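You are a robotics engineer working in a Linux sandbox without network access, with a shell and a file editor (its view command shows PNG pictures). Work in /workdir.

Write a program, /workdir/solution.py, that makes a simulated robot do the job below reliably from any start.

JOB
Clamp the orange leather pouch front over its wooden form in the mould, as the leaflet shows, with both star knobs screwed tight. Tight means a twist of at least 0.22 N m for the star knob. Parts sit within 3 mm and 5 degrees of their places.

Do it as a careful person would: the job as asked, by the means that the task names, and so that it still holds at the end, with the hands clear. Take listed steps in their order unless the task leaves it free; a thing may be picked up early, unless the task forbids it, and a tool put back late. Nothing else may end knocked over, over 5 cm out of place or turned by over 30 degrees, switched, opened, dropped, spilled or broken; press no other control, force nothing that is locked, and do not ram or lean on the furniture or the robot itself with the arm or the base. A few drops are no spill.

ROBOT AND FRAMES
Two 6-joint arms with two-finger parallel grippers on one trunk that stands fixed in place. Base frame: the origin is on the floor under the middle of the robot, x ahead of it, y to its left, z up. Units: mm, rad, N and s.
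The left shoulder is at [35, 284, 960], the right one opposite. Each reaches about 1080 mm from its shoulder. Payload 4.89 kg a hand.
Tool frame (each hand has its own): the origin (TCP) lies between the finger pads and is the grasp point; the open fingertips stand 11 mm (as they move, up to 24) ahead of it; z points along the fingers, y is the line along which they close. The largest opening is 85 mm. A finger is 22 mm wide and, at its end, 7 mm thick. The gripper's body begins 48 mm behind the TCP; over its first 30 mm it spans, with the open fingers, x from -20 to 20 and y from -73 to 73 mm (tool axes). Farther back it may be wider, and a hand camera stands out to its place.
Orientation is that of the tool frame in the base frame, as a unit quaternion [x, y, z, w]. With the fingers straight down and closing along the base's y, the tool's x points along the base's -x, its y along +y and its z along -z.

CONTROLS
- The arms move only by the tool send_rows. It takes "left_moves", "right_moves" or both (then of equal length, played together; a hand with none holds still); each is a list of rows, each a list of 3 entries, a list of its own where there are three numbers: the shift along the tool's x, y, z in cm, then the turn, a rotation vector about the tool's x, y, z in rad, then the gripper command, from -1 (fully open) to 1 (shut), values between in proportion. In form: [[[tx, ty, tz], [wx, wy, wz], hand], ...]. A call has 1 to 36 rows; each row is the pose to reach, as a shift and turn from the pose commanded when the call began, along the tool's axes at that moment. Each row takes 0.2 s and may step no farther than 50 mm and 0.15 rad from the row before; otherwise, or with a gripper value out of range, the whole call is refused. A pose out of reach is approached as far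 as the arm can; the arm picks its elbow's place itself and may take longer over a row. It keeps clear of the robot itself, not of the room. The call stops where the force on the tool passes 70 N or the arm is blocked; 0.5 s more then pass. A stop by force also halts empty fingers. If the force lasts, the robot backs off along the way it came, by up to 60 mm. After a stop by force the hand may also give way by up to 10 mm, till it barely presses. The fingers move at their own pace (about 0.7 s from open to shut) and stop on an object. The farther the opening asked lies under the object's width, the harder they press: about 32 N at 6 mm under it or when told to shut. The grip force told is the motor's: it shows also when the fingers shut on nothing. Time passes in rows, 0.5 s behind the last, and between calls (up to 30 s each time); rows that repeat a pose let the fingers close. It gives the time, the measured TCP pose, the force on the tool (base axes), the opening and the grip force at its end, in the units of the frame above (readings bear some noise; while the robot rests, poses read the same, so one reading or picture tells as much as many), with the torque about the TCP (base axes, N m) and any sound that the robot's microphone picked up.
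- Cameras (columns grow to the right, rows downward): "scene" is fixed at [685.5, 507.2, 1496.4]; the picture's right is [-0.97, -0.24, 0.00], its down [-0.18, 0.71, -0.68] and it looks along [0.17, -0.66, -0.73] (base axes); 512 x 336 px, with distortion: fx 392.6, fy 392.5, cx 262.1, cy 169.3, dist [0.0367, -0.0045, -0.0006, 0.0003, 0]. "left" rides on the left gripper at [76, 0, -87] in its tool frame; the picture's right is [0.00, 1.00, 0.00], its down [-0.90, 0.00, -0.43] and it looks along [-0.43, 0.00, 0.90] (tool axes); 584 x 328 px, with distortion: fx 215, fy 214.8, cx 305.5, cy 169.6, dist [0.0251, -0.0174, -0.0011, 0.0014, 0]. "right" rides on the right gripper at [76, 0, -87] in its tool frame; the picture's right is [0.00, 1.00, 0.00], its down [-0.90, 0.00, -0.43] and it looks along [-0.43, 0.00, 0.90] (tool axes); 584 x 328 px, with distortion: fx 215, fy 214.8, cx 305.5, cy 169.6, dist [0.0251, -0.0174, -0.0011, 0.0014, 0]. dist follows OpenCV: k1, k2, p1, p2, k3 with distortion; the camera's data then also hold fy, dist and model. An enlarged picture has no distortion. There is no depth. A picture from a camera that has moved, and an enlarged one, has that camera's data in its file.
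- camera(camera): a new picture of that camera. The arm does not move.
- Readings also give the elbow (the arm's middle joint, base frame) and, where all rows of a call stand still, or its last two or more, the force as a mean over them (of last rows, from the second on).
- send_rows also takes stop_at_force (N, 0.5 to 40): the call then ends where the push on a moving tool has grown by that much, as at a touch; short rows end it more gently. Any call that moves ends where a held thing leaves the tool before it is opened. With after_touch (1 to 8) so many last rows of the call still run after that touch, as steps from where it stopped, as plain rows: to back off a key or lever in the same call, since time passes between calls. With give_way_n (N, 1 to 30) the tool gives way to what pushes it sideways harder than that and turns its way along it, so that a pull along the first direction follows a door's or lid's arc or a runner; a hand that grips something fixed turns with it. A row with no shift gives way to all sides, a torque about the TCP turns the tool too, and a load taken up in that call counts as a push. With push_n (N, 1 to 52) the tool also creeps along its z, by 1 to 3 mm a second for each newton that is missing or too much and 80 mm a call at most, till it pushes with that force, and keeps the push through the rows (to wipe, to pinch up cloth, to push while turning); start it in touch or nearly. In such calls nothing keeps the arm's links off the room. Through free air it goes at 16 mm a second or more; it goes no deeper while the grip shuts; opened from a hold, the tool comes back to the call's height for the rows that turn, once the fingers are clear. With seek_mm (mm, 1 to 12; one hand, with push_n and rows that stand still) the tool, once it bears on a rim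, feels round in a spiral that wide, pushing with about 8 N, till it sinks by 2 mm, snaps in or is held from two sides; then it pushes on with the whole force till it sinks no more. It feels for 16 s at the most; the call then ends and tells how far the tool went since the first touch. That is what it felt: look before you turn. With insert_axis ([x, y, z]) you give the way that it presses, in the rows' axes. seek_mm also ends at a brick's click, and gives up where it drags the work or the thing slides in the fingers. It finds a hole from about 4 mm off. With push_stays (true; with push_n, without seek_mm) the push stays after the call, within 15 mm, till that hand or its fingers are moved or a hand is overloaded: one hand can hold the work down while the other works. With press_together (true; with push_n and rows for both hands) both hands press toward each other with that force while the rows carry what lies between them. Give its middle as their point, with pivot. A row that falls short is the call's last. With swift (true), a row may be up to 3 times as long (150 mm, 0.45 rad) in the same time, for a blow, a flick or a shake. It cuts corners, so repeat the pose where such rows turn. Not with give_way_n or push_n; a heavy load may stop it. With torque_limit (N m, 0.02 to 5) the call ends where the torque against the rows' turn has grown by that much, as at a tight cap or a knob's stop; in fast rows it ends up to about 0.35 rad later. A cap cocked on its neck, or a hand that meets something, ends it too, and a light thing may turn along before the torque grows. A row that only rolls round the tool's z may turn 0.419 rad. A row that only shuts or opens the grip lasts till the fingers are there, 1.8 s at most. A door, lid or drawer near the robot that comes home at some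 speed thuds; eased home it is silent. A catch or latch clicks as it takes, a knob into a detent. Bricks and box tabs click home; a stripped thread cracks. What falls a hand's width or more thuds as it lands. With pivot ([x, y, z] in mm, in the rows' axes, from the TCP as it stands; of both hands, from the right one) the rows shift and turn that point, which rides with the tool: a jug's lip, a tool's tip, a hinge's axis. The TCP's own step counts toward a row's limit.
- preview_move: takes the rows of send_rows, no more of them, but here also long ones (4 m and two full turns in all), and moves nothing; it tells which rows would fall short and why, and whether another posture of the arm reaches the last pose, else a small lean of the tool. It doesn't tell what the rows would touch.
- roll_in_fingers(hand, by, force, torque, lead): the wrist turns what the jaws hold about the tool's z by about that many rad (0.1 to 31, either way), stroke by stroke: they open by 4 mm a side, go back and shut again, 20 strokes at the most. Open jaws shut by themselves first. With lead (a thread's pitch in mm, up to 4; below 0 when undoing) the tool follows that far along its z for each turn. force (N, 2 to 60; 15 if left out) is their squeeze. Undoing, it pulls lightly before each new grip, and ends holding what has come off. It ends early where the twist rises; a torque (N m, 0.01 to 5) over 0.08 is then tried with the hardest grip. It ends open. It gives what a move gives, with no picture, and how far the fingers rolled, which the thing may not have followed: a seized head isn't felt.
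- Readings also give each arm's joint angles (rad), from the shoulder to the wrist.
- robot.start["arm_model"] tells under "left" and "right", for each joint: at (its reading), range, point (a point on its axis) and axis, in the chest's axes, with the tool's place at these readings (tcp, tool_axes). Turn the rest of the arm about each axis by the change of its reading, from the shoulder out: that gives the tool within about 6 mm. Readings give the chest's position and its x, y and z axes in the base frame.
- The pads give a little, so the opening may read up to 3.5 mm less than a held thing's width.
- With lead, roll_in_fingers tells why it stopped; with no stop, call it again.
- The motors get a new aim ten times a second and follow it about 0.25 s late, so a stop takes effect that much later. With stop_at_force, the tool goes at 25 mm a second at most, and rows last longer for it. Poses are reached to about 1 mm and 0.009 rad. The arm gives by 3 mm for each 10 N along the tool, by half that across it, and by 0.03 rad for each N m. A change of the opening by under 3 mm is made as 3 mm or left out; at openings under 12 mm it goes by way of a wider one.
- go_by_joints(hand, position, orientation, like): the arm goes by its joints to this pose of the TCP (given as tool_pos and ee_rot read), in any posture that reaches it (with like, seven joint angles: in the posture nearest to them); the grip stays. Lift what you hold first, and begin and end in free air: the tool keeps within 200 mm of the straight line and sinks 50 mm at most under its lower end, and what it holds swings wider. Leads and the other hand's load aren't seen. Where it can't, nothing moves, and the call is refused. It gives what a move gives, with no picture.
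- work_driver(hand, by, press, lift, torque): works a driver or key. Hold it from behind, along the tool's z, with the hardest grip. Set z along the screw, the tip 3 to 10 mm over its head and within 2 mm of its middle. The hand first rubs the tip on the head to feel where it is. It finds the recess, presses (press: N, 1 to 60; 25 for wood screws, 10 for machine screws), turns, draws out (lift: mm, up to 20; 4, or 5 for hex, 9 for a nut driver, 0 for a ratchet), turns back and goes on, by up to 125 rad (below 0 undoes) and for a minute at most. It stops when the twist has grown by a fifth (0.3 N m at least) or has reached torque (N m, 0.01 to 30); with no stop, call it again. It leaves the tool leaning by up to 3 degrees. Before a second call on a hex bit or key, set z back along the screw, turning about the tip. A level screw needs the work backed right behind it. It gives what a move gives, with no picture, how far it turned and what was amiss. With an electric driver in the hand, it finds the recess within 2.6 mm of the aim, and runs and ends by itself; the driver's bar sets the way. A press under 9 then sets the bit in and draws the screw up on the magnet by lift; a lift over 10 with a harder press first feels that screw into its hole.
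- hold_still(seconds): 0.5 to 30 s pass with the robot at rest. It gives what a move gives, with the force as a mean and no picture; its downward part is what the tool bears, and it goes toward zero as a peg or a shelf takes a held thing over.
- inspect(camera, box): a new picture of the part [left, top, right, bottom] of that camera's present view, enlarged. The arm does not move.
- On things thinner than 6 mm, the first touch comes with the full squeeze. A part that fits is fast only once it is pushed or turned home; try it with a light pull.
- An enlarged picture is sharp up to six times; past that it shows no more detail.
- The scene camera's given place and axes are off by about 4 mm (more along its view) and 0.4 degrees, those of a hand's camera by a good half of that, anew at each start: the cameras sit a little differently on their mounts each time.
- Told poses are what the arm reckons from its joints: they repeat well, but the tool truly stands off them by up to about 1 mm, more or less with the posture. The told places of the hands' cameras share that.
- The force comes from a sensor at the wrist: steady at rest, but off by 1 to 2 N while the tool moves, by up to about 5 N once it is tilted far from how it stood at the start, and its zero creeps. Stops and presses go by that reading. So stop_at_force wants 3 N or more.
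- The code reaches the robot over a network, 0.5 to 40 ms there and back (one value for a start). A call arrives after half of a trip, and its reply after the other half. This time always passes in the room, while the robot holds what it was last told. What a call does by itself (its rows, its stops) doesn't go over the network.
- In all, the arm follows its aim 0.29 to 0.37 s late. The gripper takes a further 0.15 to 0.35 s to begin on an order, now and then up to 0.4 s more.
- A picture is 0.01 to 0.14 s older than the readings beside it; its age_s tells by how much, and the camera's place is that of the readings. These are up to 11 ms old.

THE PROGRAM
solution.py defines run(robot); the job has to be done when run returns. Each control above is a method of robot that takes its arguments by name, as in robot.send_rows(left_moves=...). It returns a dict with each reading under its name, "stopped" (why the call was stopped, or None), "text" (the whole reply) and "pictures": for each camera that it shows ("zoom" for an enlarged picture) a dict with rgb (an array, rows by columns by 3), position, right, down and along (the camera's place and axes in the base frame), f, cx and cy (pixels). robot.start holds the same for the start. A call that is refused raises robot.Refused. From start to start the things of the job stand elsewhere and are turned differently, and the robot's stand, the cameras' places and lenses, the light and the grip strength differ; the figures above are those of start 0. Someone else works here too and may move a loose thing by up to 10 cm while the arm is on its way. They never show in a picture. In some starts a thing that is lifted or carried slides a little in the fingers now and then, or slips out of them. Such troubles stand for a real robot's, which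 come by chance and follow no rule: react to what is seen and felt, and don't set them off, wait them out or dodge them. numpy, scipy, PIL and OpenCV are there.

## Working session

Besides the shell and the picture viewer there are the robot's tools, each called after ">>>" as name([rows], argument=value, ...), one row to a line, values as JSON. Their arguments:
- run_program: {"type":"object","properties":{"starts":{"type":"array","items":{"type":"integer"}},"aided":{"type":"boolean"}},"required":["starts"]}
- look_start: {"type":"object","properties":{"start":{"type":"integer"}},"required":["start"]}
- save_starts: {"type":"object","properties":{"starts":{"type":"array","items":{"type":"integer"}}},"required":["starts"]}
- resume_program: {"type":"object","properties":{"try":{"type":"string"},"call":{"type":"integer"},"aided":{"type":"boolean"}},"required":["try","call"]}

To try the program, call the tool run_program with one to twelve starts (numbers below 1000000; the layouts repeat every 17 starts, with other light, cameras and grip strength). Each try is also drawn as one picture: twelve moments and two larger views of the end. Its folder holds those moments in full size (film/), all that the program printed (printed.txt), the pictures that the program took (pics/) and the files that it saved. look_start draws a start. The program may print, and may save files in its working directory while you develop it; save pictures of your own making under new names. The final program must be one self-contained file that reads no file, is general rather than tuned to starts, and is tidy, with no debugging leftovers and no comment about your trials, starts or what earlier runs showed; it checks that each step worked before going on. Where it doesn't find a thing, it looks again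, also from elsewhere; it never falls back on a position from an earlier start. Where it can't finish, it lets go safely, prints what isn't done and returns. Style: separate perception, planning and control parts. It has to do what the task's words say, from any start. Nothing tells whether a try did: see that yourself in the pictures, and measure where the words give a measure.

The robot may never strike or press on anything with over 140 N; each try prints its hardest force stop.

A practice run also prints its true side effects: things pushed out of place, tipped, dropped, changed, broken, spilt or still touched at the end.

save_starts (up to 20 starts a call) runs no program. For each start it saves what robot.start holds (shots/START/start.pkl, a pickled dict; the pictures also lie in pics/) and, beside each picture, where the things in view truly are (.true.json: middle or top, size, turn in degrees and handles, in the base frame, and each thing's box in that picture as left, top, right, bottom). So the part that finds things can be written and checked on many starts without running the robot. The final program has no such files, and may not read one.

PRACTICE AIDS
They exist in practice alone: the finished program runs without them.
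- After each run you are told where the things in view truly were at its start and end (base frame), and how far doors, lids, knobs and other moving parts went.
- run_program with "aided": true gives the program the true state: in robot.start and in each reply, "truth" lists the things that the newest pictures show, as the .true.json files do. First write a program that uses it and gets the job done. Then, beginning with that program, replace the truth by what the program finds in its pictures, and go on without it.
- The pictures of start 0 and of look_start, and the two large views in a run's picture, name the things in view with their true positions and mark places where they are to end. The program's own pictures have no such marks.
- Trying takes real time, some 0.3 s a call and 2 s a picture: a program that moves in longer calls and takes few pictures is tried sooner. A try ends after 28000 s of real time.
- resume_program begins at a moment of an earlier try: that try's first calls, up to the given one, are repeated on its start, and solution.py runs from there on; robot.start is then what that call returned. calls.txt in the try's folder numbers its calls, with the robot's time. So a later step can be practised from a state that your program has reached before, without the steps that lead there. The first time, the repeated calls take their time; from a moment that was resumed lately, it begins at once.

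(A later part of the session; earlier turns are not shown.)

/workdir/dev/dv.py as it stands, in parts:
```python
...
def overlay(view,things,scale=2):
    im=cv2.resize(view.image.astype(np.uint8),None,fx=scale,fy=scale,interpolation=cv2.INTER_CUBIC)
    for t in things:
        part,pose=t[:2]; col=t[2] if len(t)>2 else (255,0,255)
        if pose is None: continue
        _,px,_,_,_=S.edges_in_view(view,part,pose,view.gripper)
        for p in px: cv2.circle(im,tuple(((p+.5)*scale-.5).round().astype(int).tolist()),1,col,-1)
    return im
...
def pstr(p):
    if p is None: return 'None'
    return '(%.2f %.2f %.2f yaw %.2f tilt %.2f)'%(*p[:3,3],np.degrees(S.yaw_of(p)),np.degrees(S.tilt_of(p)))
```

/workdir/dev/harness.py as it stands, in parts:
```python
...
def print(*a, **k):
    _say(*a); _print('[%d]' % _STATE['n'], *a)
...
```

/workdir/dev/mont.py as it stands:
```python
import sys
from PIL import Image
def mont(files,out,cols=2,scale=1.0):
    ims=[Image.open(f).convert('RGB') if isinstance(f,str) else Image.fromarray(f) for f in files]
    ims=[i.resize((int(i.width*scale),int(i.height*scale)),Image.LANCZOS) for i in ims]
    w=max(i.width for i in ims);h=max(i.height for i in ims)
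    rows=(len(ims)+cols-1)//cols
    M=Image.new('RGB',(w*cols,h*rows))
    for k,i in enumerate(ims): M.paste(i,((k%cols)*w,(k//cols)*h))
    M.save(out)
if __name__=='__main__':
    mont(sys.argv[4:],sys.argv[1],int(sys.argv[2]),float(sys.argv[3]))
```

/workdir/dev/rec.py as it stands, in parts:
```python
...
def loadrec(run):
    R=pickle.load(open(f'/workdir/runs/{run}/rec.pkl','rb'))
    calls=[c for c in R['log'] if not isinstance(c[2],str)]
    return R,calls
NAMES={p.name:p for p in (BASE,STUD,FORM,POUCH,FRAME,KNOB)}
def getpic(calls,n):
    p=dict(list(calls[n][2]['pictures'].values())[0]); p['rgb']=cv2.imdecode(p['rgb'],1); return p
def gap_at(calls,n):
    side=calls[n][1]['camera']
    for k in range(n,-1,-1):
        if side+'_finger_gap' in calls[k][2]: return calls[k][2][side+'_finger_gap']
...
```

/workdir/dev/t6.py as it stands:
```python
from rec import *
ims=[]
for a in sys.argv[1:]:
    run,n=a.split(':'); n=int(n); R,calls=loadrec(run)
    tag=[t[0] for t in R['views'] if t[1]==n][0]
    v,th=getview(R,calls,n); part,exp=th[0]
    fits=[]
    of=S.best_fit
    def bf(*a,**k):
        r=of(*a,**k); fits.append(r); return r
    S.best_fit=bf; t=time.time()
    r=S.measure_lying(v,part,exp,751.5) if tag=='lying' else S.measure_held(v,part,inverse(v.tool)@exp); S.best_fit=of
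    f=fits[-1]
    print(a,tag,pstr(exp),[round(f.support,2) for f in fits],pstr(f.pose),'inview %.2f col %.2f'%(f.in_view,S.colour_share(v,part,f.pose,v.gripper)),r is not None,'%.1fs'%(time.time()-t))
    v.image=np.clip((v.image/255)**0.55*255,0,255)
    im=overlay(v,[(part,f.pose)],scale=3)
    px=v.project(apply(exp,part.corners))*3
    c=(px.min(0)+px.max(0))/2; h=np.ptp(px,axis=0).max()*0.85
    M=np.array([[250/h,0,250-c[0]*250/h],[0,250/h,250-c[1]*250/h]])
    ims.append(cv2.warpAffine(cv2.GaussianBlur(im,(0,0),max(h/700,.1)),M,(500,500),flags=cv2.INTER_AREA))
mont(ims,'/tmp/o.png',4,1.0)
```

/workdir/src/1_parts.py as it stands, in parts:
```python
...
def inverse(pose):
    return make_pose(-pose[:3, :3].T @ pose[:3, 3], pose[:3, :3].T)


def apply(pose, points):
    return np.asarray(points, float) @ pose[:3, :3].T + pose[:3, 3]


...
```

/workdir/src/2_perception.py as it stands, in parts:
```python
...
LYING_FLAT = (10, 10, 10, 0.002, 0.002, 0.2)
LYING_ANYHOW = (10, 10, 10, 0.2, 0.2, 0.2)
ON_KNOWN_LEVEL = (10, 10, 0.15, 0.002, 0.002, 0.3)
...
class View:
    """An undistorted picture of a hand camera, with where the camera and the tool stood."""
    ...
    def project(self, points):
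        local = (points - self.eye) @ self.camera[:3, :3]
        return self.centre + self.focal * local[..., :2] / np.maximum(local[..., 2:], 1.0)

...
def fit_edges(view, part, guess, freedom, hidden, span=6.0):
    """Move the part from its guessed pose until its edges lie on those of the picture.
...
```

>>> run_program(starts=[1,2,6,8,10,11,16,20,24,25,28,30])

```text
start 1: the program ran to its end; ended at 335 s after 200 calls; force stops 0; side effects: none; picture: runs/017_start1/film.png
truly, at the start (base frame, mm): mould base middle [828.0, -192.0, 775.0], turned -96.0 degrees; pouch form middle [691.0, 92.0, 764.0], turned -90.0 degrees; moulded pouch front middle [796.0, 92.0, 766.0], turned -90.0 degrees; clamp frame middle [696.0, -378.0, 768.0], turned -90.0 degrees; star knob middle [801.0, -338.0, 764.0], turned -90.0 degrees; star knob middle [805.0, -403.0, 764.0], turned -122.0 degrees; pouch mould board middle [731.0, -128.0, 751.0], turned -90.0 degrees
truly, at the end (base frame, mm): mould base middle [828.0, -192.0, 775.0], turned -97.0 degrees; pouch form middle [827.0, -192.0, 782.0], turned -97.0 degrees; moulded pouch front middle [827.0, -192.0, 784.0], turned -97.0 degrees; clamp frame middle [827.0, -192.0, 779.0], turned -96.0 degrees; star knob middle [801.0, -338.0, 764.0], turned -90.0 degrees; star knob middle [805.0, -403.0, 764.0], turned -122.0 degrees
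[21] Setback: the form is not to be seen in the fingers.
[30] Setback: the form is no longer where it was.
[89] FAULT clamp frame (-1.0 13.2 50.8 yaw 8.3 tilt 0.2)
[90] Setback: dropped on purpose.
[98]    on mould: clamp frame (-0.8 13.2 41.5 yaw 8.9 tilt 14.2)
[109] COAXED
[113] Setback: the clamp frame does not sit in its place.
[118]    on mould: clamp frame (-0.8 9.2 42.0 yaw 6.5 tilt 12.8)
[129] COAXED
[130] Setback: the part slipped out of the fingers.
[138]    on mould: clamp frame (-1.4 14.2 41.4 yaw 9.8 tilt 15.5)
[149] Setback: the part slipped out of the fingers.
[156]    on mould: clamp frame (-1.6 10.9 41.6 yaw 7.7 tilt 13.7)
[200] Done: the pouch front is clamped over its form and both star knobs are tight.

start 2: the program ran to its end; ended at 178 s after 122 calls; force stops 0; side effects: none; picture: runs/017_start2/film.png
truly, at the start (base frame, mm): mould base middle [766.0, -134.0, 775.0], turned -104.0 degrees; pouch form middle [791.0, 92.0, 764.0], turned -90.0 degrees; moulded pouch front middle [896.0, 92.0, 766.0], turned -90.0 degrees; clamp frame middle [796.0, -378.0, 768.0], turned -90.0 degrees; star knob middle [901.0, -338.0, 764.0], turned -90.0 degrees; star knob middle [901.0, -418.0, 764.0], turned -90.0 degrees
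truly, at the end (base frame, mm): mould base middle [766.0, -134.0, 775.0], turned -104.0 degrees; pouch form middle [767.0, -134.0, 782.0], turned -104.0 degrees; moulded pouch front middle [767.0, -134.0, 784.0], turned -103.0 degrees; clamp frame middle [766.0, -135.0, 779.0], turned -103.0 degrees; star knob middle [901.0, -338.0, 764.0], turned -90.0 degrees; star knob middle [901.0, -418.0, 764.0], turned -90.0 degrees
[21] Setback: the form is not to be seen in the fingers.
[30] Setback: the form is no longer where it was.
[92] FAULT clamp frame (-0.4 5.3 50.8 yaw 3.4 tilt 0.2)
[93] Setback: dropped on purpose.
[106]    on mould: clamp frame (0.1 2.9 34.8 yaw 2.5 tilt 8.8)
[117] COAXED
[122] Done: the pouch front is clamped over its form and both star knobs are tight.

start 6: the program ran to its end; ended at 248 s after 147 calls; force stops 0; side effects: none; picture: runs/017_start6/film.png
truly, at the start (base frame, mm): mould base middle [625.0, -6.0, 775.0], turned 103.0 degrees; pouch form middle [641.0, 192.0, 764.0], turned -90.0 degrees; moulded pouch front middle [746.0, 192.0, 766.0], turned -90.0 degrees; clamp frame middle [646.0, -278.0, 768.0], turned -90.0 degrees; star knob middle [751.0, -238.0, 764.0], turned -90.0 degrees; star knob middle [751.0, -318.0, 764.0], turned -90.0 degrees; pouch mould leaflet middle [973.0, 47.0, 873.0], turned -85.0 degrees; pouch mould board middle [681.0, -28.0, 751.0], turned -90.0 degrees
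truly, at the end (base frame, mm): mould base middle [625.0, -6.0, 775.0], turned 103.0 degrees; pouch form middle [626.0, -6.0, 782.0], turned 103.0 degrees; moulded pouch front middle [626.0, -7.0, 784.0], turned 103.0 degrees; clamp frame middle [625.0, -7.0, 779.0], turned 103.0 degrees; star knob middle [751.0, -238.0, 764.0], turned -90.0 degrees; star knob middle [751.0, -318.0, 764.0], turned -90.0 degrees
[37]    on mould: form (-1.8 -0.8 16.3 yaw -0.1 tilt 2.1)
[37] Setback: the form does not sit in its place.
[119] FAULT clamp frame (0.4 1.5 51.1 yaw -1.0 tilt 0.3)
[120] Setback: dropped on purpose.
[132]    on mould: clamp frame (-0.1 2.6 33.8 yaw -0.7 tilt 8.8)
[142] COAXED
[147] Done: the pouch front is clamped over its form and both star knobs are tight.

start 8: the program ran to its end; ended at 739 s after 453 calls; force stops 0; side effects: none; picture: runs/017_start8/film.png
truly, at the start (base frame, mm): mould base middle [744.0, -57.0, 775.0], turned 87.0 degrees; pouch form middle [769.0, 176.0, 764.0], turned 76.0 degrees; moulded pouch front middle [854.0, 168.0, 766.0], turned -91.0 degrees; clamp frame middle [746.0, -301.0, 768.0], turned -91.0 degrees; star knob middle [866.0, -273.0, 764.0], turned -101.0 degrees; star knob middle [850.0, -342.0, 764.0], turned -91.0 degrees
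truly, at the end (base frame, mm): mould base middle [744.0, -57.0, 775.0], turned 87.0 degrees; pouch form middle [744.0, -58.0, 782.0], turned 87.0 degrees; moulded pouch front middle [743.0, -58.0, 784.0], turned 87.0 degrees; clamp frame middle [738.0, -8.0, 792.0], turned 108.0 degrees; star knob middle [866.0, -273.0, 764.0], turned -101.0 degrees; star knob middle [850.0, -342.0, 764.0], turned -91.0 degrees
[44] Setback: the pouch front is not to be seen in the fingers.
[48]    on mould: form (1.0 1.3 17.1 yaw -0.2 tilt 3.2)
[48] Setback: the form does not sit in its place.
[96] Setback: the pouch front is no longer where it was.
[98]    on mould: form (0.9 -0.4 15.9 yaw -0.1 tilt 2.0)
[98] Setback: the form does not sit in its place.
[142]    on mould: form (-1.6 -1.0 16.1 yaw 0.0 tilt 1.7)
[142] Setback: the form does not sit in its place.
[196] Setback: the part slipped out of the fingers.
[213]    on mould: form (-1.7 -0.6 16.5 yaw -0.3 tilt 2.0)
[213] Setback: the form does not sit in its place.
[288] Setback: the part slipped out of the fingers.
[313] Setback: the part slipped out of the fingers.
[341] Setback: the part slipped out of the fingers.
[351]    on mould: clamp frame (-151.0 -1.2 17.1 yaw 75.9 tilt 6.9)
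[385] Setback: the part slipped out of the fingers.
[416] Setback: the mould is no longer where it was.
[434] Setback: the mould is no longer where it was.
[451] Setback: the mould is no longer where it was.
[453] Not done: the clamp frame is not in the mould.

start 10: the program ran to its end; ended at 130 s after 101 calls; force stops 0; side effects: none; picture: runs/017_start10/film.png
truly, at the start (base frame, mm): mould base middle [641.0, -74.0, 775.0], turned -63.0 degrees; pouch form middle [647.0, 134.0, 764.0], turned -89.0 degrees; moulded pouch front middle [752.0, 135.0, 766.0], turned -89.0 degrees; clamp frame middle [657.0, -336.0, 768.0], turned -89.0 degrees; star knob middle [761.0, -295.0, 764.0], turned -89.0 degrees; star knob middle [772.0, -352.0, 764.0], turned -13.0 degrees; pouch mould board middle [689.0, -85.0, 751.0], turned -89.0 degrees
truly, at the end (base frame, mm): mould base middle [641.0, -74.0, 775.0], turned -63.0 degrees; pouch form middle [641.0, -74.0, 782.0], turned -64.0 degrees; moulded pouch front middle [642.0, -75.0, 784.0], turned -64.0 degrees; clamp frame middle [641.0, -74.0, 779.0], turned -63.0 degrees; star knob middle [761.0, -295.0, 764.0], turned -89.0 degrees; star knob middle [772.0, -352.0, 764.0], turned -13.0 degrees
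[72] FAULT clamp frame (-0.2 2.7 51.3 yaw 1.5 tilt 0.1)
[73] Setback: dropped on purpose.
[86]    on mould: clamp frame (-0.4 0.3 34.6 yaw 1.2 tilt 8.6)
[96] COAXED
[101] Done: the pouch front is clamped over its form and both star knobs are tight.

start 11: the program ran to its end; ended at 439 s after 413 calls; force stops 0; side effects: none; picture: runs/017_start11/film.png
truly, at the start (base frame, mm): mould base middle [782.0, -73.0, 775.0], turned -24.0 degrees; pouch form middle [749.0, 135.0, 764.0], turned -90.0 degrees; moulded pouch front middle [854.0, 135.0, 766.0], turned -90.0 degrees; clamp frame middle [755.0, -335.0, 768.0], turned -90.0 degrees; star knob middle [860.0, -295.0, 764.0], turned -90.0 degrees; star knob middle [860.0, -375.0, 764.0], turned -90.0 degrees; pouch mould board middle [789.0, -85.0, 751.0], turned -90.0 degrees
truly, at the end (base frame, mm): mould base middle [782.0, -73.0, 775.0], turned -24.0 degrees; pouch form middle [782.0, -73.0, 782.0], turned -24.0 degrees; moulded pouch front middle [782.0, -73.0, 784.0], turned -24.0 degrees; clamp frame middle [782.0, -75.0, 792.0], turned -22.0 degrees; star knob middle [860.0, -295.0, 764.0], turned -90.0 degrees; star knob middle [860.0, -375.0, 764.0], turned -90.0 degrees
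[72] FAULT clamp frame (-0.4 -2.8 50.9 yaw 1.6 tilt 0.3)
[73] Setback: dropped on purpose.
[111] Setback: the mould is no longer where it was.
[114] Setback: the pouch front does not sit in its place.
[164] Setback: the mould is no longer where it was.
[189] Setback: the mould is no longer where it was.
[219] Setback: the mould is no longer where it was.
[243] Setback: the mould is no longer where it was.
[267] Setback: the mould is no longer where it was.
[297] Setback: the mould is no longer where it was.
[318] Setback: the mould is no longer where it was.
[343] Setback: the mould is no longer where it was.
[374] Setback: the mould is no longer where it was.
[389] Setback: the mould is no longer where it was.
[411] Setback: the mould is no longer where it was.
[413] Not done: the pouch front is not in the mould; the clamp frame is not in the mould.

start 16: the program ran to its end; ended at 480 s after 417 calls; force stops 0; side effects: none; picture: runs/017_start16/film.png
truly, at the start (base frame, mm): mould base middle [721.0, -174.0, 775.0], turned 2.0 degrees; pouch form middle [733.0, 111.0, 764.0], turned -173.0 degrees; moulded pouch front middle [846.0, 92.0, 766.0], turned -90.0 degrees; clamp frame middle [746.0, -378.0, 768.0], turned -90.0 degrees; star knob middle [851.0, -338.0, 764.0], turned -90.0 degrees; star knob middle [851.0, -418.0, 764.0], turned -90.0 degrees; pouch mould board middle [781.0, -128.0, 751.0], turned -90.0 degrees
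truly, at the end (base frame, mm): mould base middle [721.0, -174.0, 775.0], turned 2.0 degrees; pouch form middle [721.0, -174.0, 782.0], turned 2.0 degrees; moulded pouch front middle [721.0, -173.0, 784.0], turned 2.0 degrees; clamp frame middle [720.0, -174.0, 779.0], turned 3.0 degrees; star knob middle [851.0, -338.0, 764.0], turned -90.0 degrees; star knob middle [851.0, -418.0, 764.0], turned -90.0 degrees
[39]    on mould: form (1.0 -0.0 16.1 yaw -0.2 tilt 1.8)
[39] Setback: the form does not sit in its place.
[117] FAULT clamp frame (0.3 -1.4 50.8 yaw 1.2 tilt 0.1)
[118] Setback: dropped on purpose.
[147] Setback: the mould is no longer where it was.
[164] Setback: the mould is no longer where it was.
[190] Setback: the mould is no longer where it was.
[219] Setback: the mould is no longer where it was.
[264] Setback: the mould is no longer where it was.
[270] Setback: the mould is no longer where it was.
[284] Setback: the mould is no longer where it was.
[326] Setback: the mould is no longer where it was.
[329] Setback: the pouch front does not sit in its place.
[351] Setback: the pouch front is out of reach.
[373] Setback: the pouch front is out of reach.
[415] Setback: the pouch front is out of reach.
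[417] Not done: the pouch front is not in the mould; the clamp frame is not in the mould.

start 20: the program ran to its end; ended at 467 s after 377 calls; force stops 0; side effects: none; picture: runs/017_start20/film.png
truly, at the start (base frame, mm): mould base middle [762.0, -39.0, 775.0], turned 0.0 degrees; pouch form middle [746.0, 140.0, 764.0], turned -90.0 degrees; moulded pouch front middle [851.0, 140.0, 766.0], turned -90.0 degrees; clamp frame middle [750.0, -330.0, 768.0], turned -90.0 degrees; star knob middle [855.0, -290.0, 764.0], turned -90.0 degrees; star knob middle [861.0, -346.0, 764.0], turned -160.0 degrees; pouch mould board middle [785.0, -80.0, 751.0], turned -90.0 degrees
truly, at the end (base frame, mm): mould base middle [762.0, -39.0, 775.0], turned 0.0 degrees; pouch form middle [763.0, -40.0, 782.0], turned 0.0 degrees; moulded pouch front middle [763.0, -41.0, 784.0], turned 0.0 degrees; clamp frame middle [763.0, -42.0, 792.0], turned 2.0 degrees; star knob middle [855.0, -290.0, 764.0], turned -90.0 degrees; star knob middle [861.0, -346.0, 764.0], turned -160.0 degrees
[72] FAULT clamp frame (0.8 -13.3 50.5 yaw 8.4 tilt 0.3)
[73] Setback: dropped on purpose.
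[86]    on mould: clamp frame (-0.2 -10.9 41.0 yaw 8.0 tilt 13.7)
[97] COAXED
[98] Setback: the part slipped out of the fingers.
[127] Setback: the mould is no longer where it was.
[141] Setback: the mould is no longer where it was.
[156] Setback: the mould is no longer where it was.
[196] Setback: the mould is no longer where it was.
[208] Setback: the mould is no longer where it was.
[211] Setback: the pouch front does not sit in its place.
[237] Setback: the pouch front is not to be seen.
[265] Setback: the pouch front is not to be seen.
[296] Setback: the pouch front is not to be seen.
[322] Setback: the pouch front is not to be seen.
[348] Setback: the pouch front is not to be seen.
[375] Setback: the pouch front is not to be seen.
[377] Not done: the pouch front is not in the mould; the clamp frame is not in the mould.

start 24: the program ran to its end; ended at 378 s after 268 calls; force stops 0; side effects: none; picture: runs/017_start24/film.png
truly, at the start (base frame, mm): mould base middle [859.0, -158.0, 775.0], turned -91.0 degrees; pouch form middle [801.0, 63.0, 764.0], turned -91.0 degrees; moulded pouch front middle [906.0, 62.0, 766.0], turned -91.0 degrees; clamp frame middle [801.0, -407.0, 768.0], turned -91.0 degrees; star knob middle [903.0, -378.0, 764.0], turned 59.0 degrees; star knob middle [908.0, -467.0, 764.0], turned 38.0 degrees; pouch mould board middle [839.0, -158.0, 751.0], turned -91.0 degrees
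truly, at the end (base frame, mm): mould base middle [859.0, -158.0, 775.0], turned -91.0 degrees; pouch form middle [859.0, -157.0, 782.0], turned -91.0 degrees; moulded pouch front middle [860.0, -157.0, 784.0], turned -91.0 degrees; clamp frame middle [859.0, -157.0, 779.0], turned -91.0 degrees; star knob middle [903.0, -378.0, 764.0], turned 59.0 degrees; star knob middle [908.0, -467.0, 764.0], turned 38.0 degrees
[71] FAULT clamp frame (-1.5 13.2 50.8 yaw 8.5 tilt 0.1)
[72] Setback: dropped on purpose.
[107] Setback: the mould is no longer where it was.
[138] Setback: the mould is no longer where it was.
[147] COAXED
[151] Setback: the clamp frame does not sit in its place.
[161]    on mould: clamp frame (-1.6 12.5 40.5 yaw 9.4 tilt 15.6)
[172] COAXED
[173] Setback: the part slipped out of the fingers.
[229] Setback: the mould is no longer where it was.
[237] Setback: the fingers met something on the way down to the clamp frame.
[246] Setback: the clamp frame is no longer where it was.
[268] Done: the pouch front is clamped over its form and both star knobs are tight.

start 25: the program ran to its end; ended at 669 s after 515 calls; force stops 0; side effects: none; picture: runs/017_start25/film.png
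truly, at the start (base frame, mm): mould base middle [744.0, -57.0, 775.0], turned 87.0 degrees; pouch form middle [769.0, 176.0, 764.0], turned 76.0 degrees; moulded pouch front middle [854.0, 168.0, 766.0], turned -91.0 degrees; clamp frame middle [746.0, -301.0, 768.0], turned -91.0 degrees; star knob middle [866.0, -273.0, 764.0], turned -101.0 degrees; star knob middle [850.0, -342.0, 764.0], turned -91.0 degrees
truly, at the end (base frame, mm): mould base middle [744.0, -57.0, 775.0], turned 87.0 degrees; pouch form middle [744.0, -58.0, 782.0], turned 87.0 degrees; moulded pouch front middle [743.0, -58.0, 784.0], turned 87.0 degrees; clamp frame middle [741.0, -58.0, 792.0], turned 89.0 degrees; star knob middle [866.0, -273.0, 764.0], turned -101.0 degrees; star knob middle [850.0, -342.0, 764.0], turned -91.0 degrees
[76] FAULT clamp frame (-0.4 2.7 51.0 yaw 1.3 tilt 0.2)
[77] Setback: dropped on purpose.
[93] Setback: the mould is no longer where it was.
[96] Setback: the pouch front does not sit in its place.
[166] Setback: the mould is no longer where it was.
[211] Setback: the mould is no longer where it was.
[246] Setback: the mould is no longer where it was.
[264] Setback: the pouch front is out of reach.
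[295] Setback: the pouch front is not to be seen.
[362] Setback: the mould is no longer where it was.
[384] Setback: the mould is no longer where it was.
[384] Setback: the pouch front is out of reach.
[415] Setback: the pouch front is not to be seen.
[482] Setback: the mould is no longer where it was.
[513] Setback: the pouch front is not to be seen.
[515] Not done: the pouch front is not in the mould; the clamp frame is not in the mould.

start 28: the program ran to its end; ended at 186 s after 120 calls; force stops 0; side effects: none; picture: runs/017_start28/film.png
truly, at the start (base frame, mm): mould base middle [782.0, -73.0, 775.0], turned -24.0 degrees; pouch form middle [749.0, 135.0, 764.0], turned -90.0 degrees; moulded pouch front middle [854.0, 135.0, 766.0], turned -90.0 degrees; clamp frame middle [755.0, -335.0, 768.0], turned -90.0 degrees; star knob middle [860.0, -295.0, 764.0], turned -90.0 degrees; star knob middle [860.0, -375.0, 764.0], turned -90.0 degrees; pouch mould board middle [789.0, -85.0, 751.0], turned -90.0 degrees
truly, at the end (base frame, mm): mould base middle [782.0, -73.0, 775.0], turned -24.0 degrees; pouch form middle [782.0, -73.0, 782.0], turned -24.0 degrees; moulded pouch front middle [781.0, -73.0, 784.0], turned -25.0 degrees; clamp frame middle [782.0, -72.0, 779.0], turned -24.0 degrees; star knob middle [860.0, -295.0, 764.0], turned -90.0 degrees; star knob middle [860.0, -375.0, 764.0], turned -90.0 degrees
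[21] Setback: the form is not to be seen in the fingers.
[30] Setback: the form is no longer where it was.
[91] FAULT clamp frame (0.3 -2.7 50.1 yaw 1.7 tilt 0.1)
[92] Setback: dropped on purpose.
[105]    on mould: clamp frame (1.1 -1.2 34.6 yaw 1.7 tilt 8.4)
[115] COAXED
[120] Done: the pouch front is clamped over its form and both star knobs are tight.

start 30: the program ran to its end; ended at 644 s after 559 calls; force stops 0; side effects: none; picture: runs/017_start30/film.png
truly, at the start (base frame, mm): mould base middle [767.0, -47.0, 775.0], turned 89.0 degrees; pouch form middle [791.0, 142.0, 764.0], turned -90.0 degrees; moulded pouch front middle [896.0, 142.0, 766.0], turned -90.0 degrees; clamp frame middle [796.0, -328.0, 768.0], turned -90.0 degrees; star knob middle [901.0, -288.0, 764.0], turned -90.0 degrees; star knob middle [901.0, -368.0, 764.0], turned -90.0 degrees
truly, at the end (base frame, mm): mould base middle [767.0, -47.0, 775.0], turned 89.0 degrees; pouch form middle [767.0, -47.0, 782.0], turned 89.0 degrees; moulded pouch front middle [766.0, -47.0, 784.0], turned 89.0 degrees; clamp frame middle [765.0, -46.0, 792.0], turned 88.0 degrees; star knob middle [901.0, -288.0, 764.0], turned -90.0 degrees; star knob middle [901.0, -368.0, 764.0], turned -90.0 degrees
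[78] FAULT clamp frame (-0.7 1.7 50.6 yaw -1.0 tilt 0.2)
[79] Setback: dropped on purpose.
[92] Setback: the pouch front does not sit in its place.
[131] Setback: the pouch front is not to be seen.
[199] Setback: the mould is no longer where it was.
[235] Setback: the pouch front is not to be seen.
[270] Setback: the pouch front is not to be seen.
[317] Setback: the mould is no longer where it was.
[347] Setback: the pouch front is not to be seen.
[414] Setback: the mould is no longer where it was.
[444] Setback: the pouch front is not to be seen.
[485] Setback: the pouch front is not to be seen.
[509] Setback: the mould is no longer where it was.
[533] Setback: the mould is no longer where it was.
[557] Setback: the mould is no longer where it was.
[559] Not done: the pouch front is not in the mould; the clamp frame is not in the mould.
```

```bash
cd /workdir && grep -v "~" runs/017_start11/log.txt | sed -n '/FAULT/,+45p' | cut -c1-190; echo; grep -v "~" runs/017_start30/log.txt | sed -n '/FAULT/,+22p' | cut -c1-190
```

```text
[ 72  103.4] FAULT clamp frame (-0.4 -2.8 50.9 yaw 1.6 tilt 0.3)
[ 73  104.6] Setback: dropped on purpose.
[ 80  113.5]   mould False (782.0 -73.2 753.5 yaw -24.4 tilt 0.0)
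[ 81  113.5]   mould False (782.0 -73.2 753.5 yaw -24.4 tilt 0.0)
[ 82  113.5]   mould False (782.0 -73.2 753.5 yaw -24.4 tilt 0.0)
[ 83  113.5]   mould False (782.0 -73.2 753.5 yaw -24.4 tilt 0.0)
[ 84  113.5]   mould True (525.6 -20.5 748.1 yaw -90.3 tilt 0.0)
[ 85  113.5]   lying clamp frame guess (802.5 -62.5 748.1 yaw 155.0 tilt 0.0) -> (780.9 -76.0 786.7 yaw -22.5 tilt 8.8)
[ 86  113.5]   lying star knob guess (862.5 -377.5 748.1 yaw 0.0 tilt 0.0) -> (861.4 -378.5 748.1 yaw 29.5 tilt 0.0)
[ 87  113.5]   lying star knob guess (862.5 -297.5 748.1 yaw 0.0 tilt 0.0) -> (861.5 -297.4 748.1 yaw 31.6 tilt 0.0)
[ 87  113.5] PLAN clamp frame right into_mould=True cost 0.48 grasp [ -0. -39.  26.] lean 0.15 goal (525.6 -20.5 769.1 yaw -90.3 tilt 0.0)
[ 90  122.0]   mould False (525.6 -20.5 748.1 yaw -90.3 tilt 0.0)
[ 96  128.9]   mould False (525.6 -20.5 748.1 yaw -90.3 tilt 0.0)
[ 97  128.9]   mould False (525.6 -20.5 748.1 yaw -90.3 tilt 0.0)
[ 98  128.9]   mould False (525.6 -20.5 748.1 yaw -90.3 tilt 0.0)
[ 99  128.9]   mould False (525.6 -20.5 748.1 yaw -90.3 tilt 0.0)
[100  128.9]   mould False (525.6 -20.5 748.1 yaw -90.3 tilt 0.0)
[101  128.9]   mould False (525.6 -20.5 748.1 yaw -90.3 tilt 0.0)
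[102  128.9]   lying clamp frame guess (802.5 -60.0 748.1 yaw 155.0 tilt 0.0) -> (780.7 -76.1 786.8 yaw -22.5 tilt 8.8)
[103  128.9]   lying star knob guess (862.5 -377.5 748.1 yaw 0.0 tilt 0.0) -> (861.3 -378.5 748.1 yaw 28.6 tilt 0.0)
[104  128.9]   lying star knob guess (862.5 -297.5 748.1 yaw 0.0 tilt 0.0) -> (861.8 -297.7 748.1 yaw 30.2 tilt 0.0)
[109  135.6]   mould False (525.6 -20.5 748.1 yaw -90.3 tilt 0.0)
[110  135.6]   mould False (525.6 -20.5 748.1 yaw -90.3 tilt 0.0)
[111  135.6]   mould True (535.9 84.7 746.0 yaw -90.0 tilt 0.0)
[111  135.6] Setback: the mould is no longer where it was.
[111  135.6] PLAN clamp frame right into_mould=True cost 0.51 grasp [ 0. 39. 26.] lean 0.15 goal (535.9 84.7 767.0 yaw -90.0 tilt 0.0)
[114  142.8]   mould True (530.6 92.1 739.4 yaw -90.3 tilt 0.0)
[114  142.8]   lying pouch front guess (530.6 92.1 757.4 yaw -90.3 tilt 0.0) -> None
[114  142.8] Setback: the pouch front does not sit in its place.
[119  150.1]   mould False (530.6 92.1 739.4 yaw -90.3 tilt 0.0)
[120  150.1]   mould False (530.6 92.1 739.4 yaw -90.3 tilt 0.0)
[121  150.1]   mould False (530.6 92.1 739.4 yaw -90.3 tilt 0.0)
[122  150.1]   mould False (530.6 92.1 739.4 yaw -90.3 tilt 0.0)
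[123  150.1]   mould False (530.6 92.1 739.4 yaw -90.3 tilt 0.0)
[124  150.1]   mould False (530.6 92.1 739.4 yaw -90.3 tilt 0.0)
[125  150.1]   lying clamp frame guess (807.5 -60.0 739.4 yaw 155.0 tilt 0.0) -> (780.9 -76.0 786.8 yaw -22.4 tilt 8.8)
[126  150.1]   lying pouch front guess (807.5 -67.5 739.4 yaw 135.0 tilt 0.0) -> None
[127  150.1]   lying pouch front guess (802.5 -110.0 739.4 yaw 160.0 tilt 0.0) -> (798.7 -102.5 740.6 yaw -19.8 tilt 26.3)
[128  150.1]   lying star knob guess (870.0 -297.5 739.4 yaw 0.0 tilt 0.0) -> (857.4 -296.4 753.8 yaw 29.9 tilt 0.0)
[129  150.1]   lying star knob guess (867.5 -382.5 739.4 yaw 0.0 tilt 0.0) -> (857.0 -376.0 754.4 yaw 29.7 tilt 0.0)
[134  159.4]   mould False (530.6 92.1 739.4 yaw -90.3 tilt 0.0)
[135  159.4]   mould False (530.6 92.1 739.4 yaw -90.3 tilt 0.0)
[136  159.4]   mould False (530.6 92.1 739.4 yaw -90.3 tilt 0.0)
[137  159.4]   mould False (530.6 92.1 739.4 yaw -90.3 tilt 0.0)
[138  159.4]   mould False (530.6 92.1 739.4 yaw -90.3 tilt 0.0)
[139  159.4]   mould True (534.4 -309.8 740.8 yaw -90.3 tilt 0.0)

[ 78  135.6] FAULT clamp frame (-0.7 1.7 50.6 yaw -1.0 tilt 0.2)
[ 79  137.1] Setback: dropped on purpose.
[ 86  147.0]   mould True (571.8 -325.4 751.8 yaw 90.1 tilt 0.0)
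[ 87  147.0]   lying clamp frame guess (785.0 -35.0 751.8 yaw 95.0 tilt 0.0) -> (764.3 -46.5 786.3 yaw 88.3 tilt 8.7)
[ 88  147.0]   lying star knob guess (902.5 -367.5 751.8 yaw 0.0 tilt 0.0) -> (901.7 -367.8 751.8 yaw -29.1 tilt 0.0)
[ 89  147.0]   lying star knob guess (902.5 -287.5 751.8 yaw 0.0 tilt 0.0) -> (901.5 -287.5 751.9 yaw 30.4 tilt 0.0)
[ 89  147.0] PLAN clamp frame right into_mould=True cost 0.23 grasp [ -0. -39.  26.] lean 0.15 goal (571.8 -325.4 772.8 yaw 90.1 tilt 0.0)
[ 92  154.9]   mould True (575.4 -320.0 759.2 yaw 90.1 tilt 0.0)
[ 92  154.9]   lying pouch front guess (575.4 -320.0 777.2 yaw 90.1 tilt 0.0) -> None
[ 92  154.9] Setback: the pouch front does not sit in its place.
[ 97  162.0]   mould False (575.4 -320.0 759.2 yaw 90.1 tilt 0.0)
[ 98  162.0]   mould False (575.4 -320.0 759.2 yaw 90.1 tilt 0.0)
[ 99  162.0]   mould False (575.4 -320.0 759.2 yaw 90.1 tilt 0.0)
[100  162.0]   mould False (575.4 -320.0 759.2 yaw 90.1 tilt 0.0)
[101  162.0]   lying clamp frame guess (780.0 -35.0 759.2 yaw 95.0 tilt 0.0) -> (764.0 -46.4 787.0 yaw 88.2 tilt 8.7)
[102  162.0]   lying pouch front guess (772.5 -45.0 759.2 yaw 70.0 tilt 0.0) -> None
[103  162.0]   lying pouch front guess (777.5 -60.0 759.2 yaw 110.0 tilt 0.0) -> None
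[104  162.0]   lying pouch front guess (1057.5 -255.0 759.2 yaw 45.0 tilt 0.0) -> None
[105  162.0]   lying pouch front guess (1052.5 -260.0 759.2 yaw 160.0 tilt 0.0) -> None
[106  162.0]   lying star knob guess (897.5 -285.0 759.2 yaw 0.0 tilt 0.0) -> (895.1 -285.8 759.2 yaw 29.8 tilt 0.0)
[107  162.0]   lying star knob guess (895.0 -365.0 759.2 yaw 0.0 tilt 0.0) -> (895.2 -364.6 759.2 yaw 30.2 tilt 0.0)
[112  172.7]   mould False (575.4 -320.0 759.2 yaw 90.1 tilt 0.0)
[113  172.7]   mould False (575.4 -320.0 759.2 yaw 90.1 tilt 0.0)
```

```bash
cd /workdir/dev && python3 rec.py 017_start11 78 79 80 81 84 85 && cp /tmp/o.png /tmp/o1.png; cat dv.py | head -60
```

```text
import sys,glob,types,pickle,json,time
import numpy as np, cv2
sys.path.insert(0,'/workdir/dev')
from mont import mont
def load():
    m=types.ModuleType('sol'); sys.modules['sol']=m
    src=''.join(open(f).read() for f in sorted(glob.glob('/workdir/src/[1-5]_*.py')))
    open('/tmp/sol_built.py','w').write(src)
    exec(compile(src,'/tmp/sol_built.py','exec'),m.__dict__)
    return m
S=load()
globals().update({k:v for k,v in S.__dict__.items() if not k.startswith('__')})
PARTS={'mould base':S.BASE,'pouch form':S.FORM,'moulded pouch front':S.POUCH,'clamp frame':S.FRAME,'star knob':S.KNOB}
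PAL=np.array([[0,0,0],[255,0,255],[0,160,0],[200,200,200],[230,200,90],[255,80,0],[40,40,160]],np.uint8)
def overlay(view,things,scale=2):
    im=cv2.resize(view.image.astype(np.uint8),None,fx=scale,fy=scale,interpolation=cv2.INTER_CUBIC)
    for t in things:
        part,pose=t[:2]; col=t[2] if len(t)>2 else (255,0,255)
        if pose is None: continue
        _,px,_,_,_=S.edges_in_view(view,part,pose,view.gripper)
        for p in px: cv2.circle(im,tuple(((p+.5)*scale-.5).round().astype(int).tolist()),1,col,-1)
    return im
def undist(pic):
    if 'dist' not in pic: return pic
    K=np.array([[pic['f'],0,pic['cx']-.5],[0,pic['fy'],pic['cy']-.5],[0,0,1]]); K2=K.copy(); K2[1,1]=pic['f']
    q=dict(pic); q['rgb']=cv2.undistort(pic['rgb'],K,pic['dist'],None,K2); return q
def truth_pose(t):
    return S.level(t['centre'][0],t['centre'][1],t['foot_top_z'][0],np.radians(t['yaw']))
def pstr(p):
    if p is None: return 'None'
    return '(%.2f %.2f %.2f yaw %.2f tilt %.2f)'%(*p[:3,3],np.degrees(S.yaw_of(p)),np.degrees(S.tilt_of(p)))
```

View /tmp/o1.png

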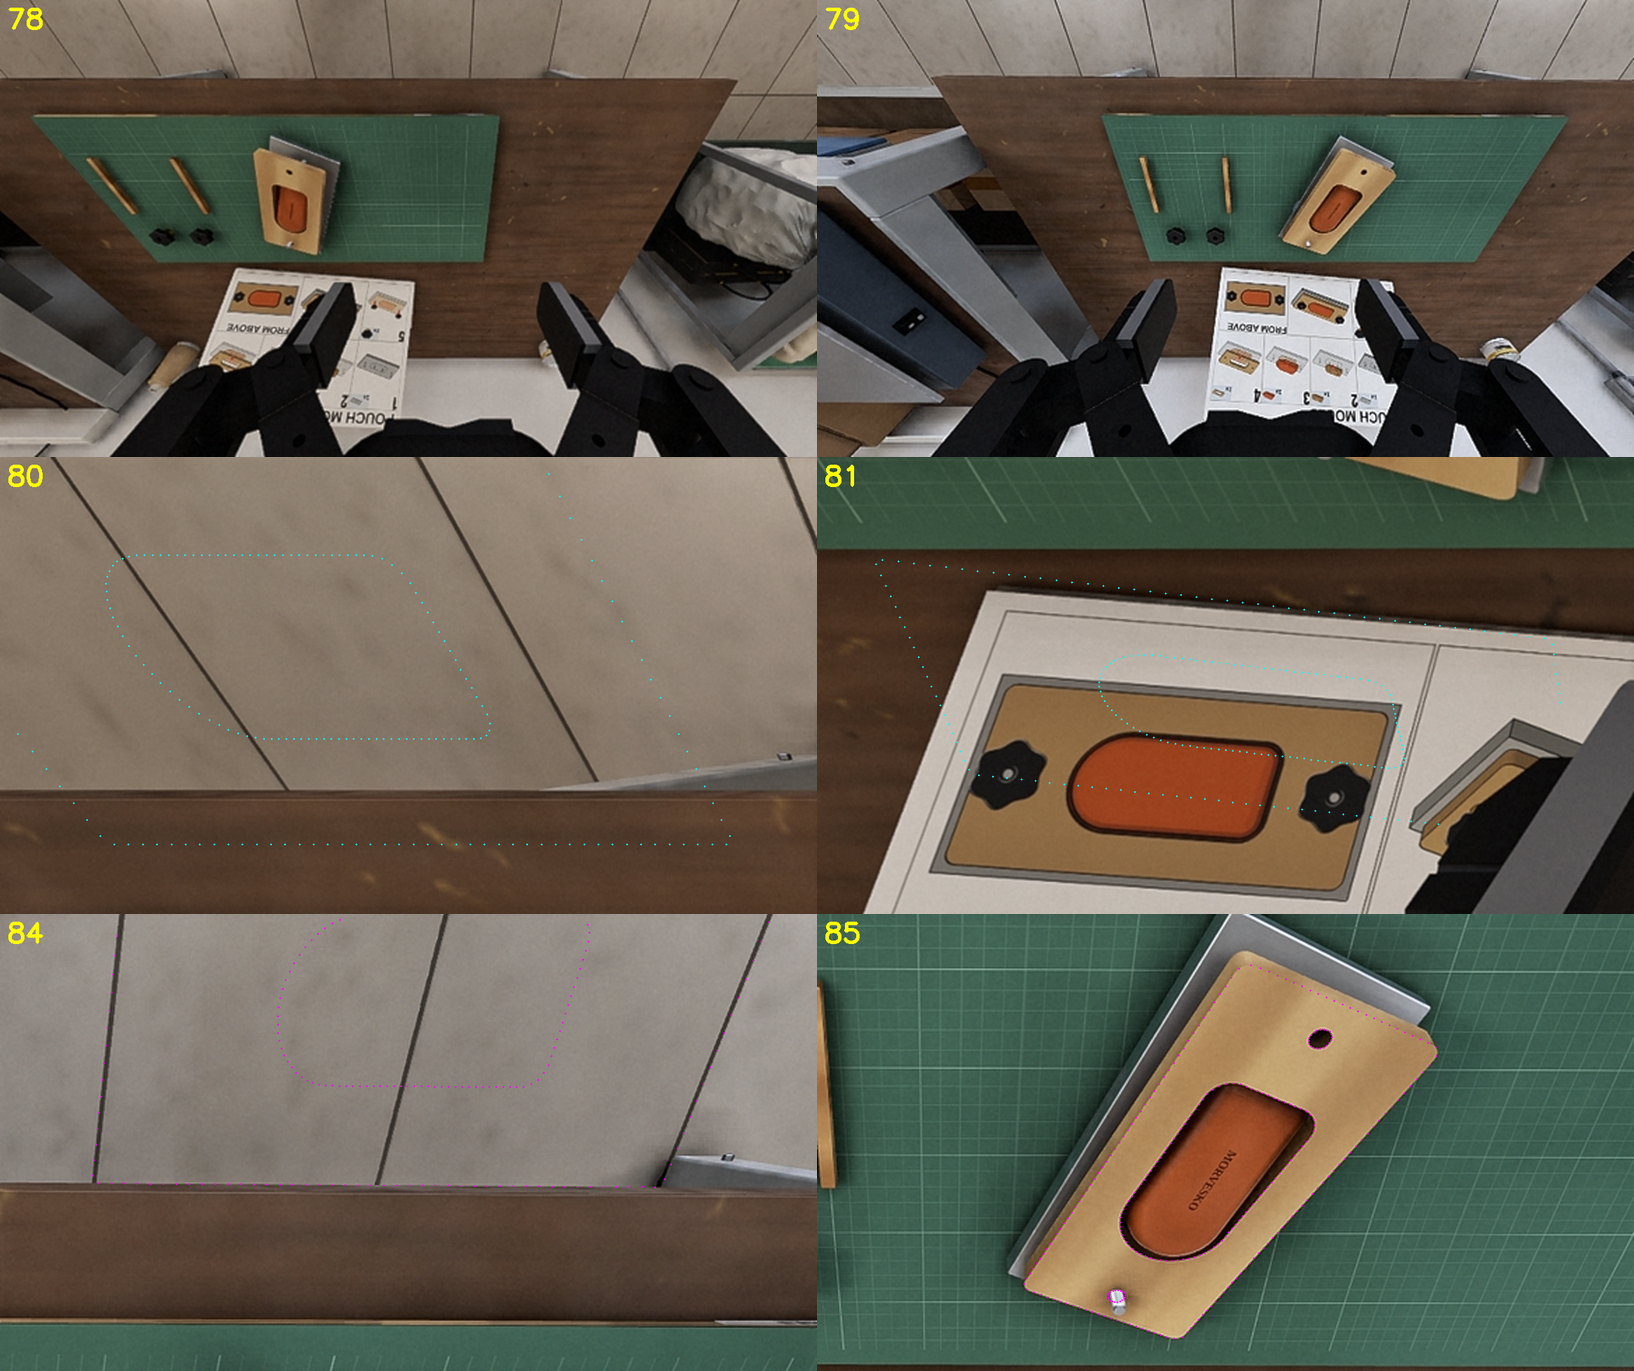

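```bash
cd /workdir/dev && python3 t6.py 017_start6:37 017_start8:48 017_start8:98 017_start8:142 017_start8:213 017_start16:39 017_start10:35 2>&1 | tail -9; cd ..; grep -h "lying form guess" runs/01[367]_*/log.txt | awk '{print}' | grep -E "7(69|70|71|72)\.[0-9] yaw [-0-9.]+ tilt 0.0\) ->" | sed 's/.*->//' | awk '{print $3, $7}' | tr -d ')' | sort -k2 -n | tail -30 | tr '\n' ';'
```

```text
017_start8:98 mould (743.34 -56.30 752.18 yaw 87.00 tilt 0.00) [0.76, 0.76] (743.83 -54.76 751.99 yaw 86.98 tilt 0.38) inview 1.00 col 0.81 True 1.4s
017_start8:142 mould (744.37 -58.87 752.43 yaw 87.13 tilt 0.00) [0.79, 0.79] (743.29 -56.27 752.26 yaw 87.01 tilt 0.35) inview 1.00 col 0.81 True 1.3s
017_start8:213 mould (743.63 -57.25 750.58 yaw 86.93 tilt 0.00) [0.84, 0.84] (744.81 -59.04 752.18 yaw 87.15 tilt 0.47) inview 1.00 col 0.80 True 1.1s
017_start16:39 mould (721.86 -174.53 752.25 yaw 2.12 tilt 0.00) [0.88] (721.07 -173.92 752.37 yaw 2.25 tilt 0.17) inview 1.00 col 0.81 True 0.2s
Traceback (most recent call last):
  File "/workdir/dev/t6.py", line 5, in <module>
    tag=[t[0] for t in R['views'] if t[1]==n][0]
        ~~~~~~~~~~~~~~~~~~~~~~~~~~~~~~~~~~~~~^^^
IndexError: list index out of range
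770.5 0.0;770.5 0.0;770.5 0.0;770.5 0.0;770.6 0.0;770.6 0.0;770.6 0.0;770.9 0.0;770.9 0.0;770.9 0.0;771.2 0.0;771.2 0.0;771.4 0.0;769.8 1.4;770.1 1.5;768.6 1.6;768.6 1.6;768.8 1.6;769.3 1.6;770.4 1.6;768.3 1.7;768.9 1.7;768.4 1.8;770.1 1.8;767.9 2.0;768.7 2.0;768.7 2.1;768.8 2.4;771.0 2.8;768.5 3.2;
```

```bash
cd /workdir/dev && cat > t8.py <<'EOF'
from rec import *
ims=[]
for a in sys.argv[1:]:
    run,n=a.split(':'); n=int(n); R,calls=loadrec(run)
    tag,k,cam,tool,things=[t for t in R['views'] if t[1]==n and t[0]=='lying'][0]
    v=View(getpic(calls,n),cam,tool,gap_at(calls,n)); part=NAMES[things[0][0]]; exp=things[0][1]; res=things[1][1]
    f1=fit_edges(v,part,exp,ON_KNOWN_LEVEL,v.gripper,6); f2=fit_edges(v,part,exp,LYING_FLAT,v.gripper,9); f3=fit_edges(v,part,f2.pose,LYING_ANYHOW,v.gripper,1.5)
    print(a,[ (round(f.support,2),pstr(inverse(exp)@f.pose)) for f in(f1,f2,f3)])
    for q in (f1.pose,res):
        im=overlay(v,[(part,q)],scale=4)
        px=v.project(apply(exp,part.corners))*4
        c=(px.min(0)+px.max(0))/2; h=np.ptp(px,axis=0).max()*0.6
        M=np.array([[300/h,0,300-c[0]*300/h],[0,300/h,300-c[1]*300/h]])
        ims.append(cv2.warpAffine(im,M,(600,600),flags=cv2.INTER_AREA))
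mont(ims,'/tmp/o.png',4,0.8)
EOF
python3 t8.py 017_start6:37 017_start8:48 017_start8:98 017_start16:39
```

```text
017_start6:37 [(0.92, '(-0.40 -0.34 -0.01 yaw 0.10 tilt 0.01)'), (0.93, '(-0.89 -0.44 -1.27 yaw -0.04 tilt 0.01)'), (0.96, '(-1.79 -0.76 -1.74 yaw -0.14 tilt 2.05)')]
017_start8:48 [(0.95, '(0.52 0.65 -0.01 yaw -0.21 tilt 0.00)'), (0.93, '(0.61 0.63 -0.20 yaw -0.23 tilt 0.00)'), (0.98, '(0.99 1.33 -0.95 yaw -0.19 tilt 3.16)')]
017_start8:98 [(0.84, '(-0.60 -0.50 -0.01 yaw 0.22 tilt 0.01)'), (0.84, '(-0.47 -0.50 -0.49 yaw 0.23 tilt 0.01)'), (0.95, '(0.92 -0.41 -2.07 yaw -0.06 tilt 2.02)')]
017_start16:39 [(0.81, '(0.33 -0.33 -0.02 yaw -0.19 tilt 0.01)'), (0.85, '(0.71 -0.46 -1.75 yaw -0.08 tilt 0.01)'), (0.88, '(1.02 -0.02 -1.89 yaw -0.19 tilt 1.76)')]
```

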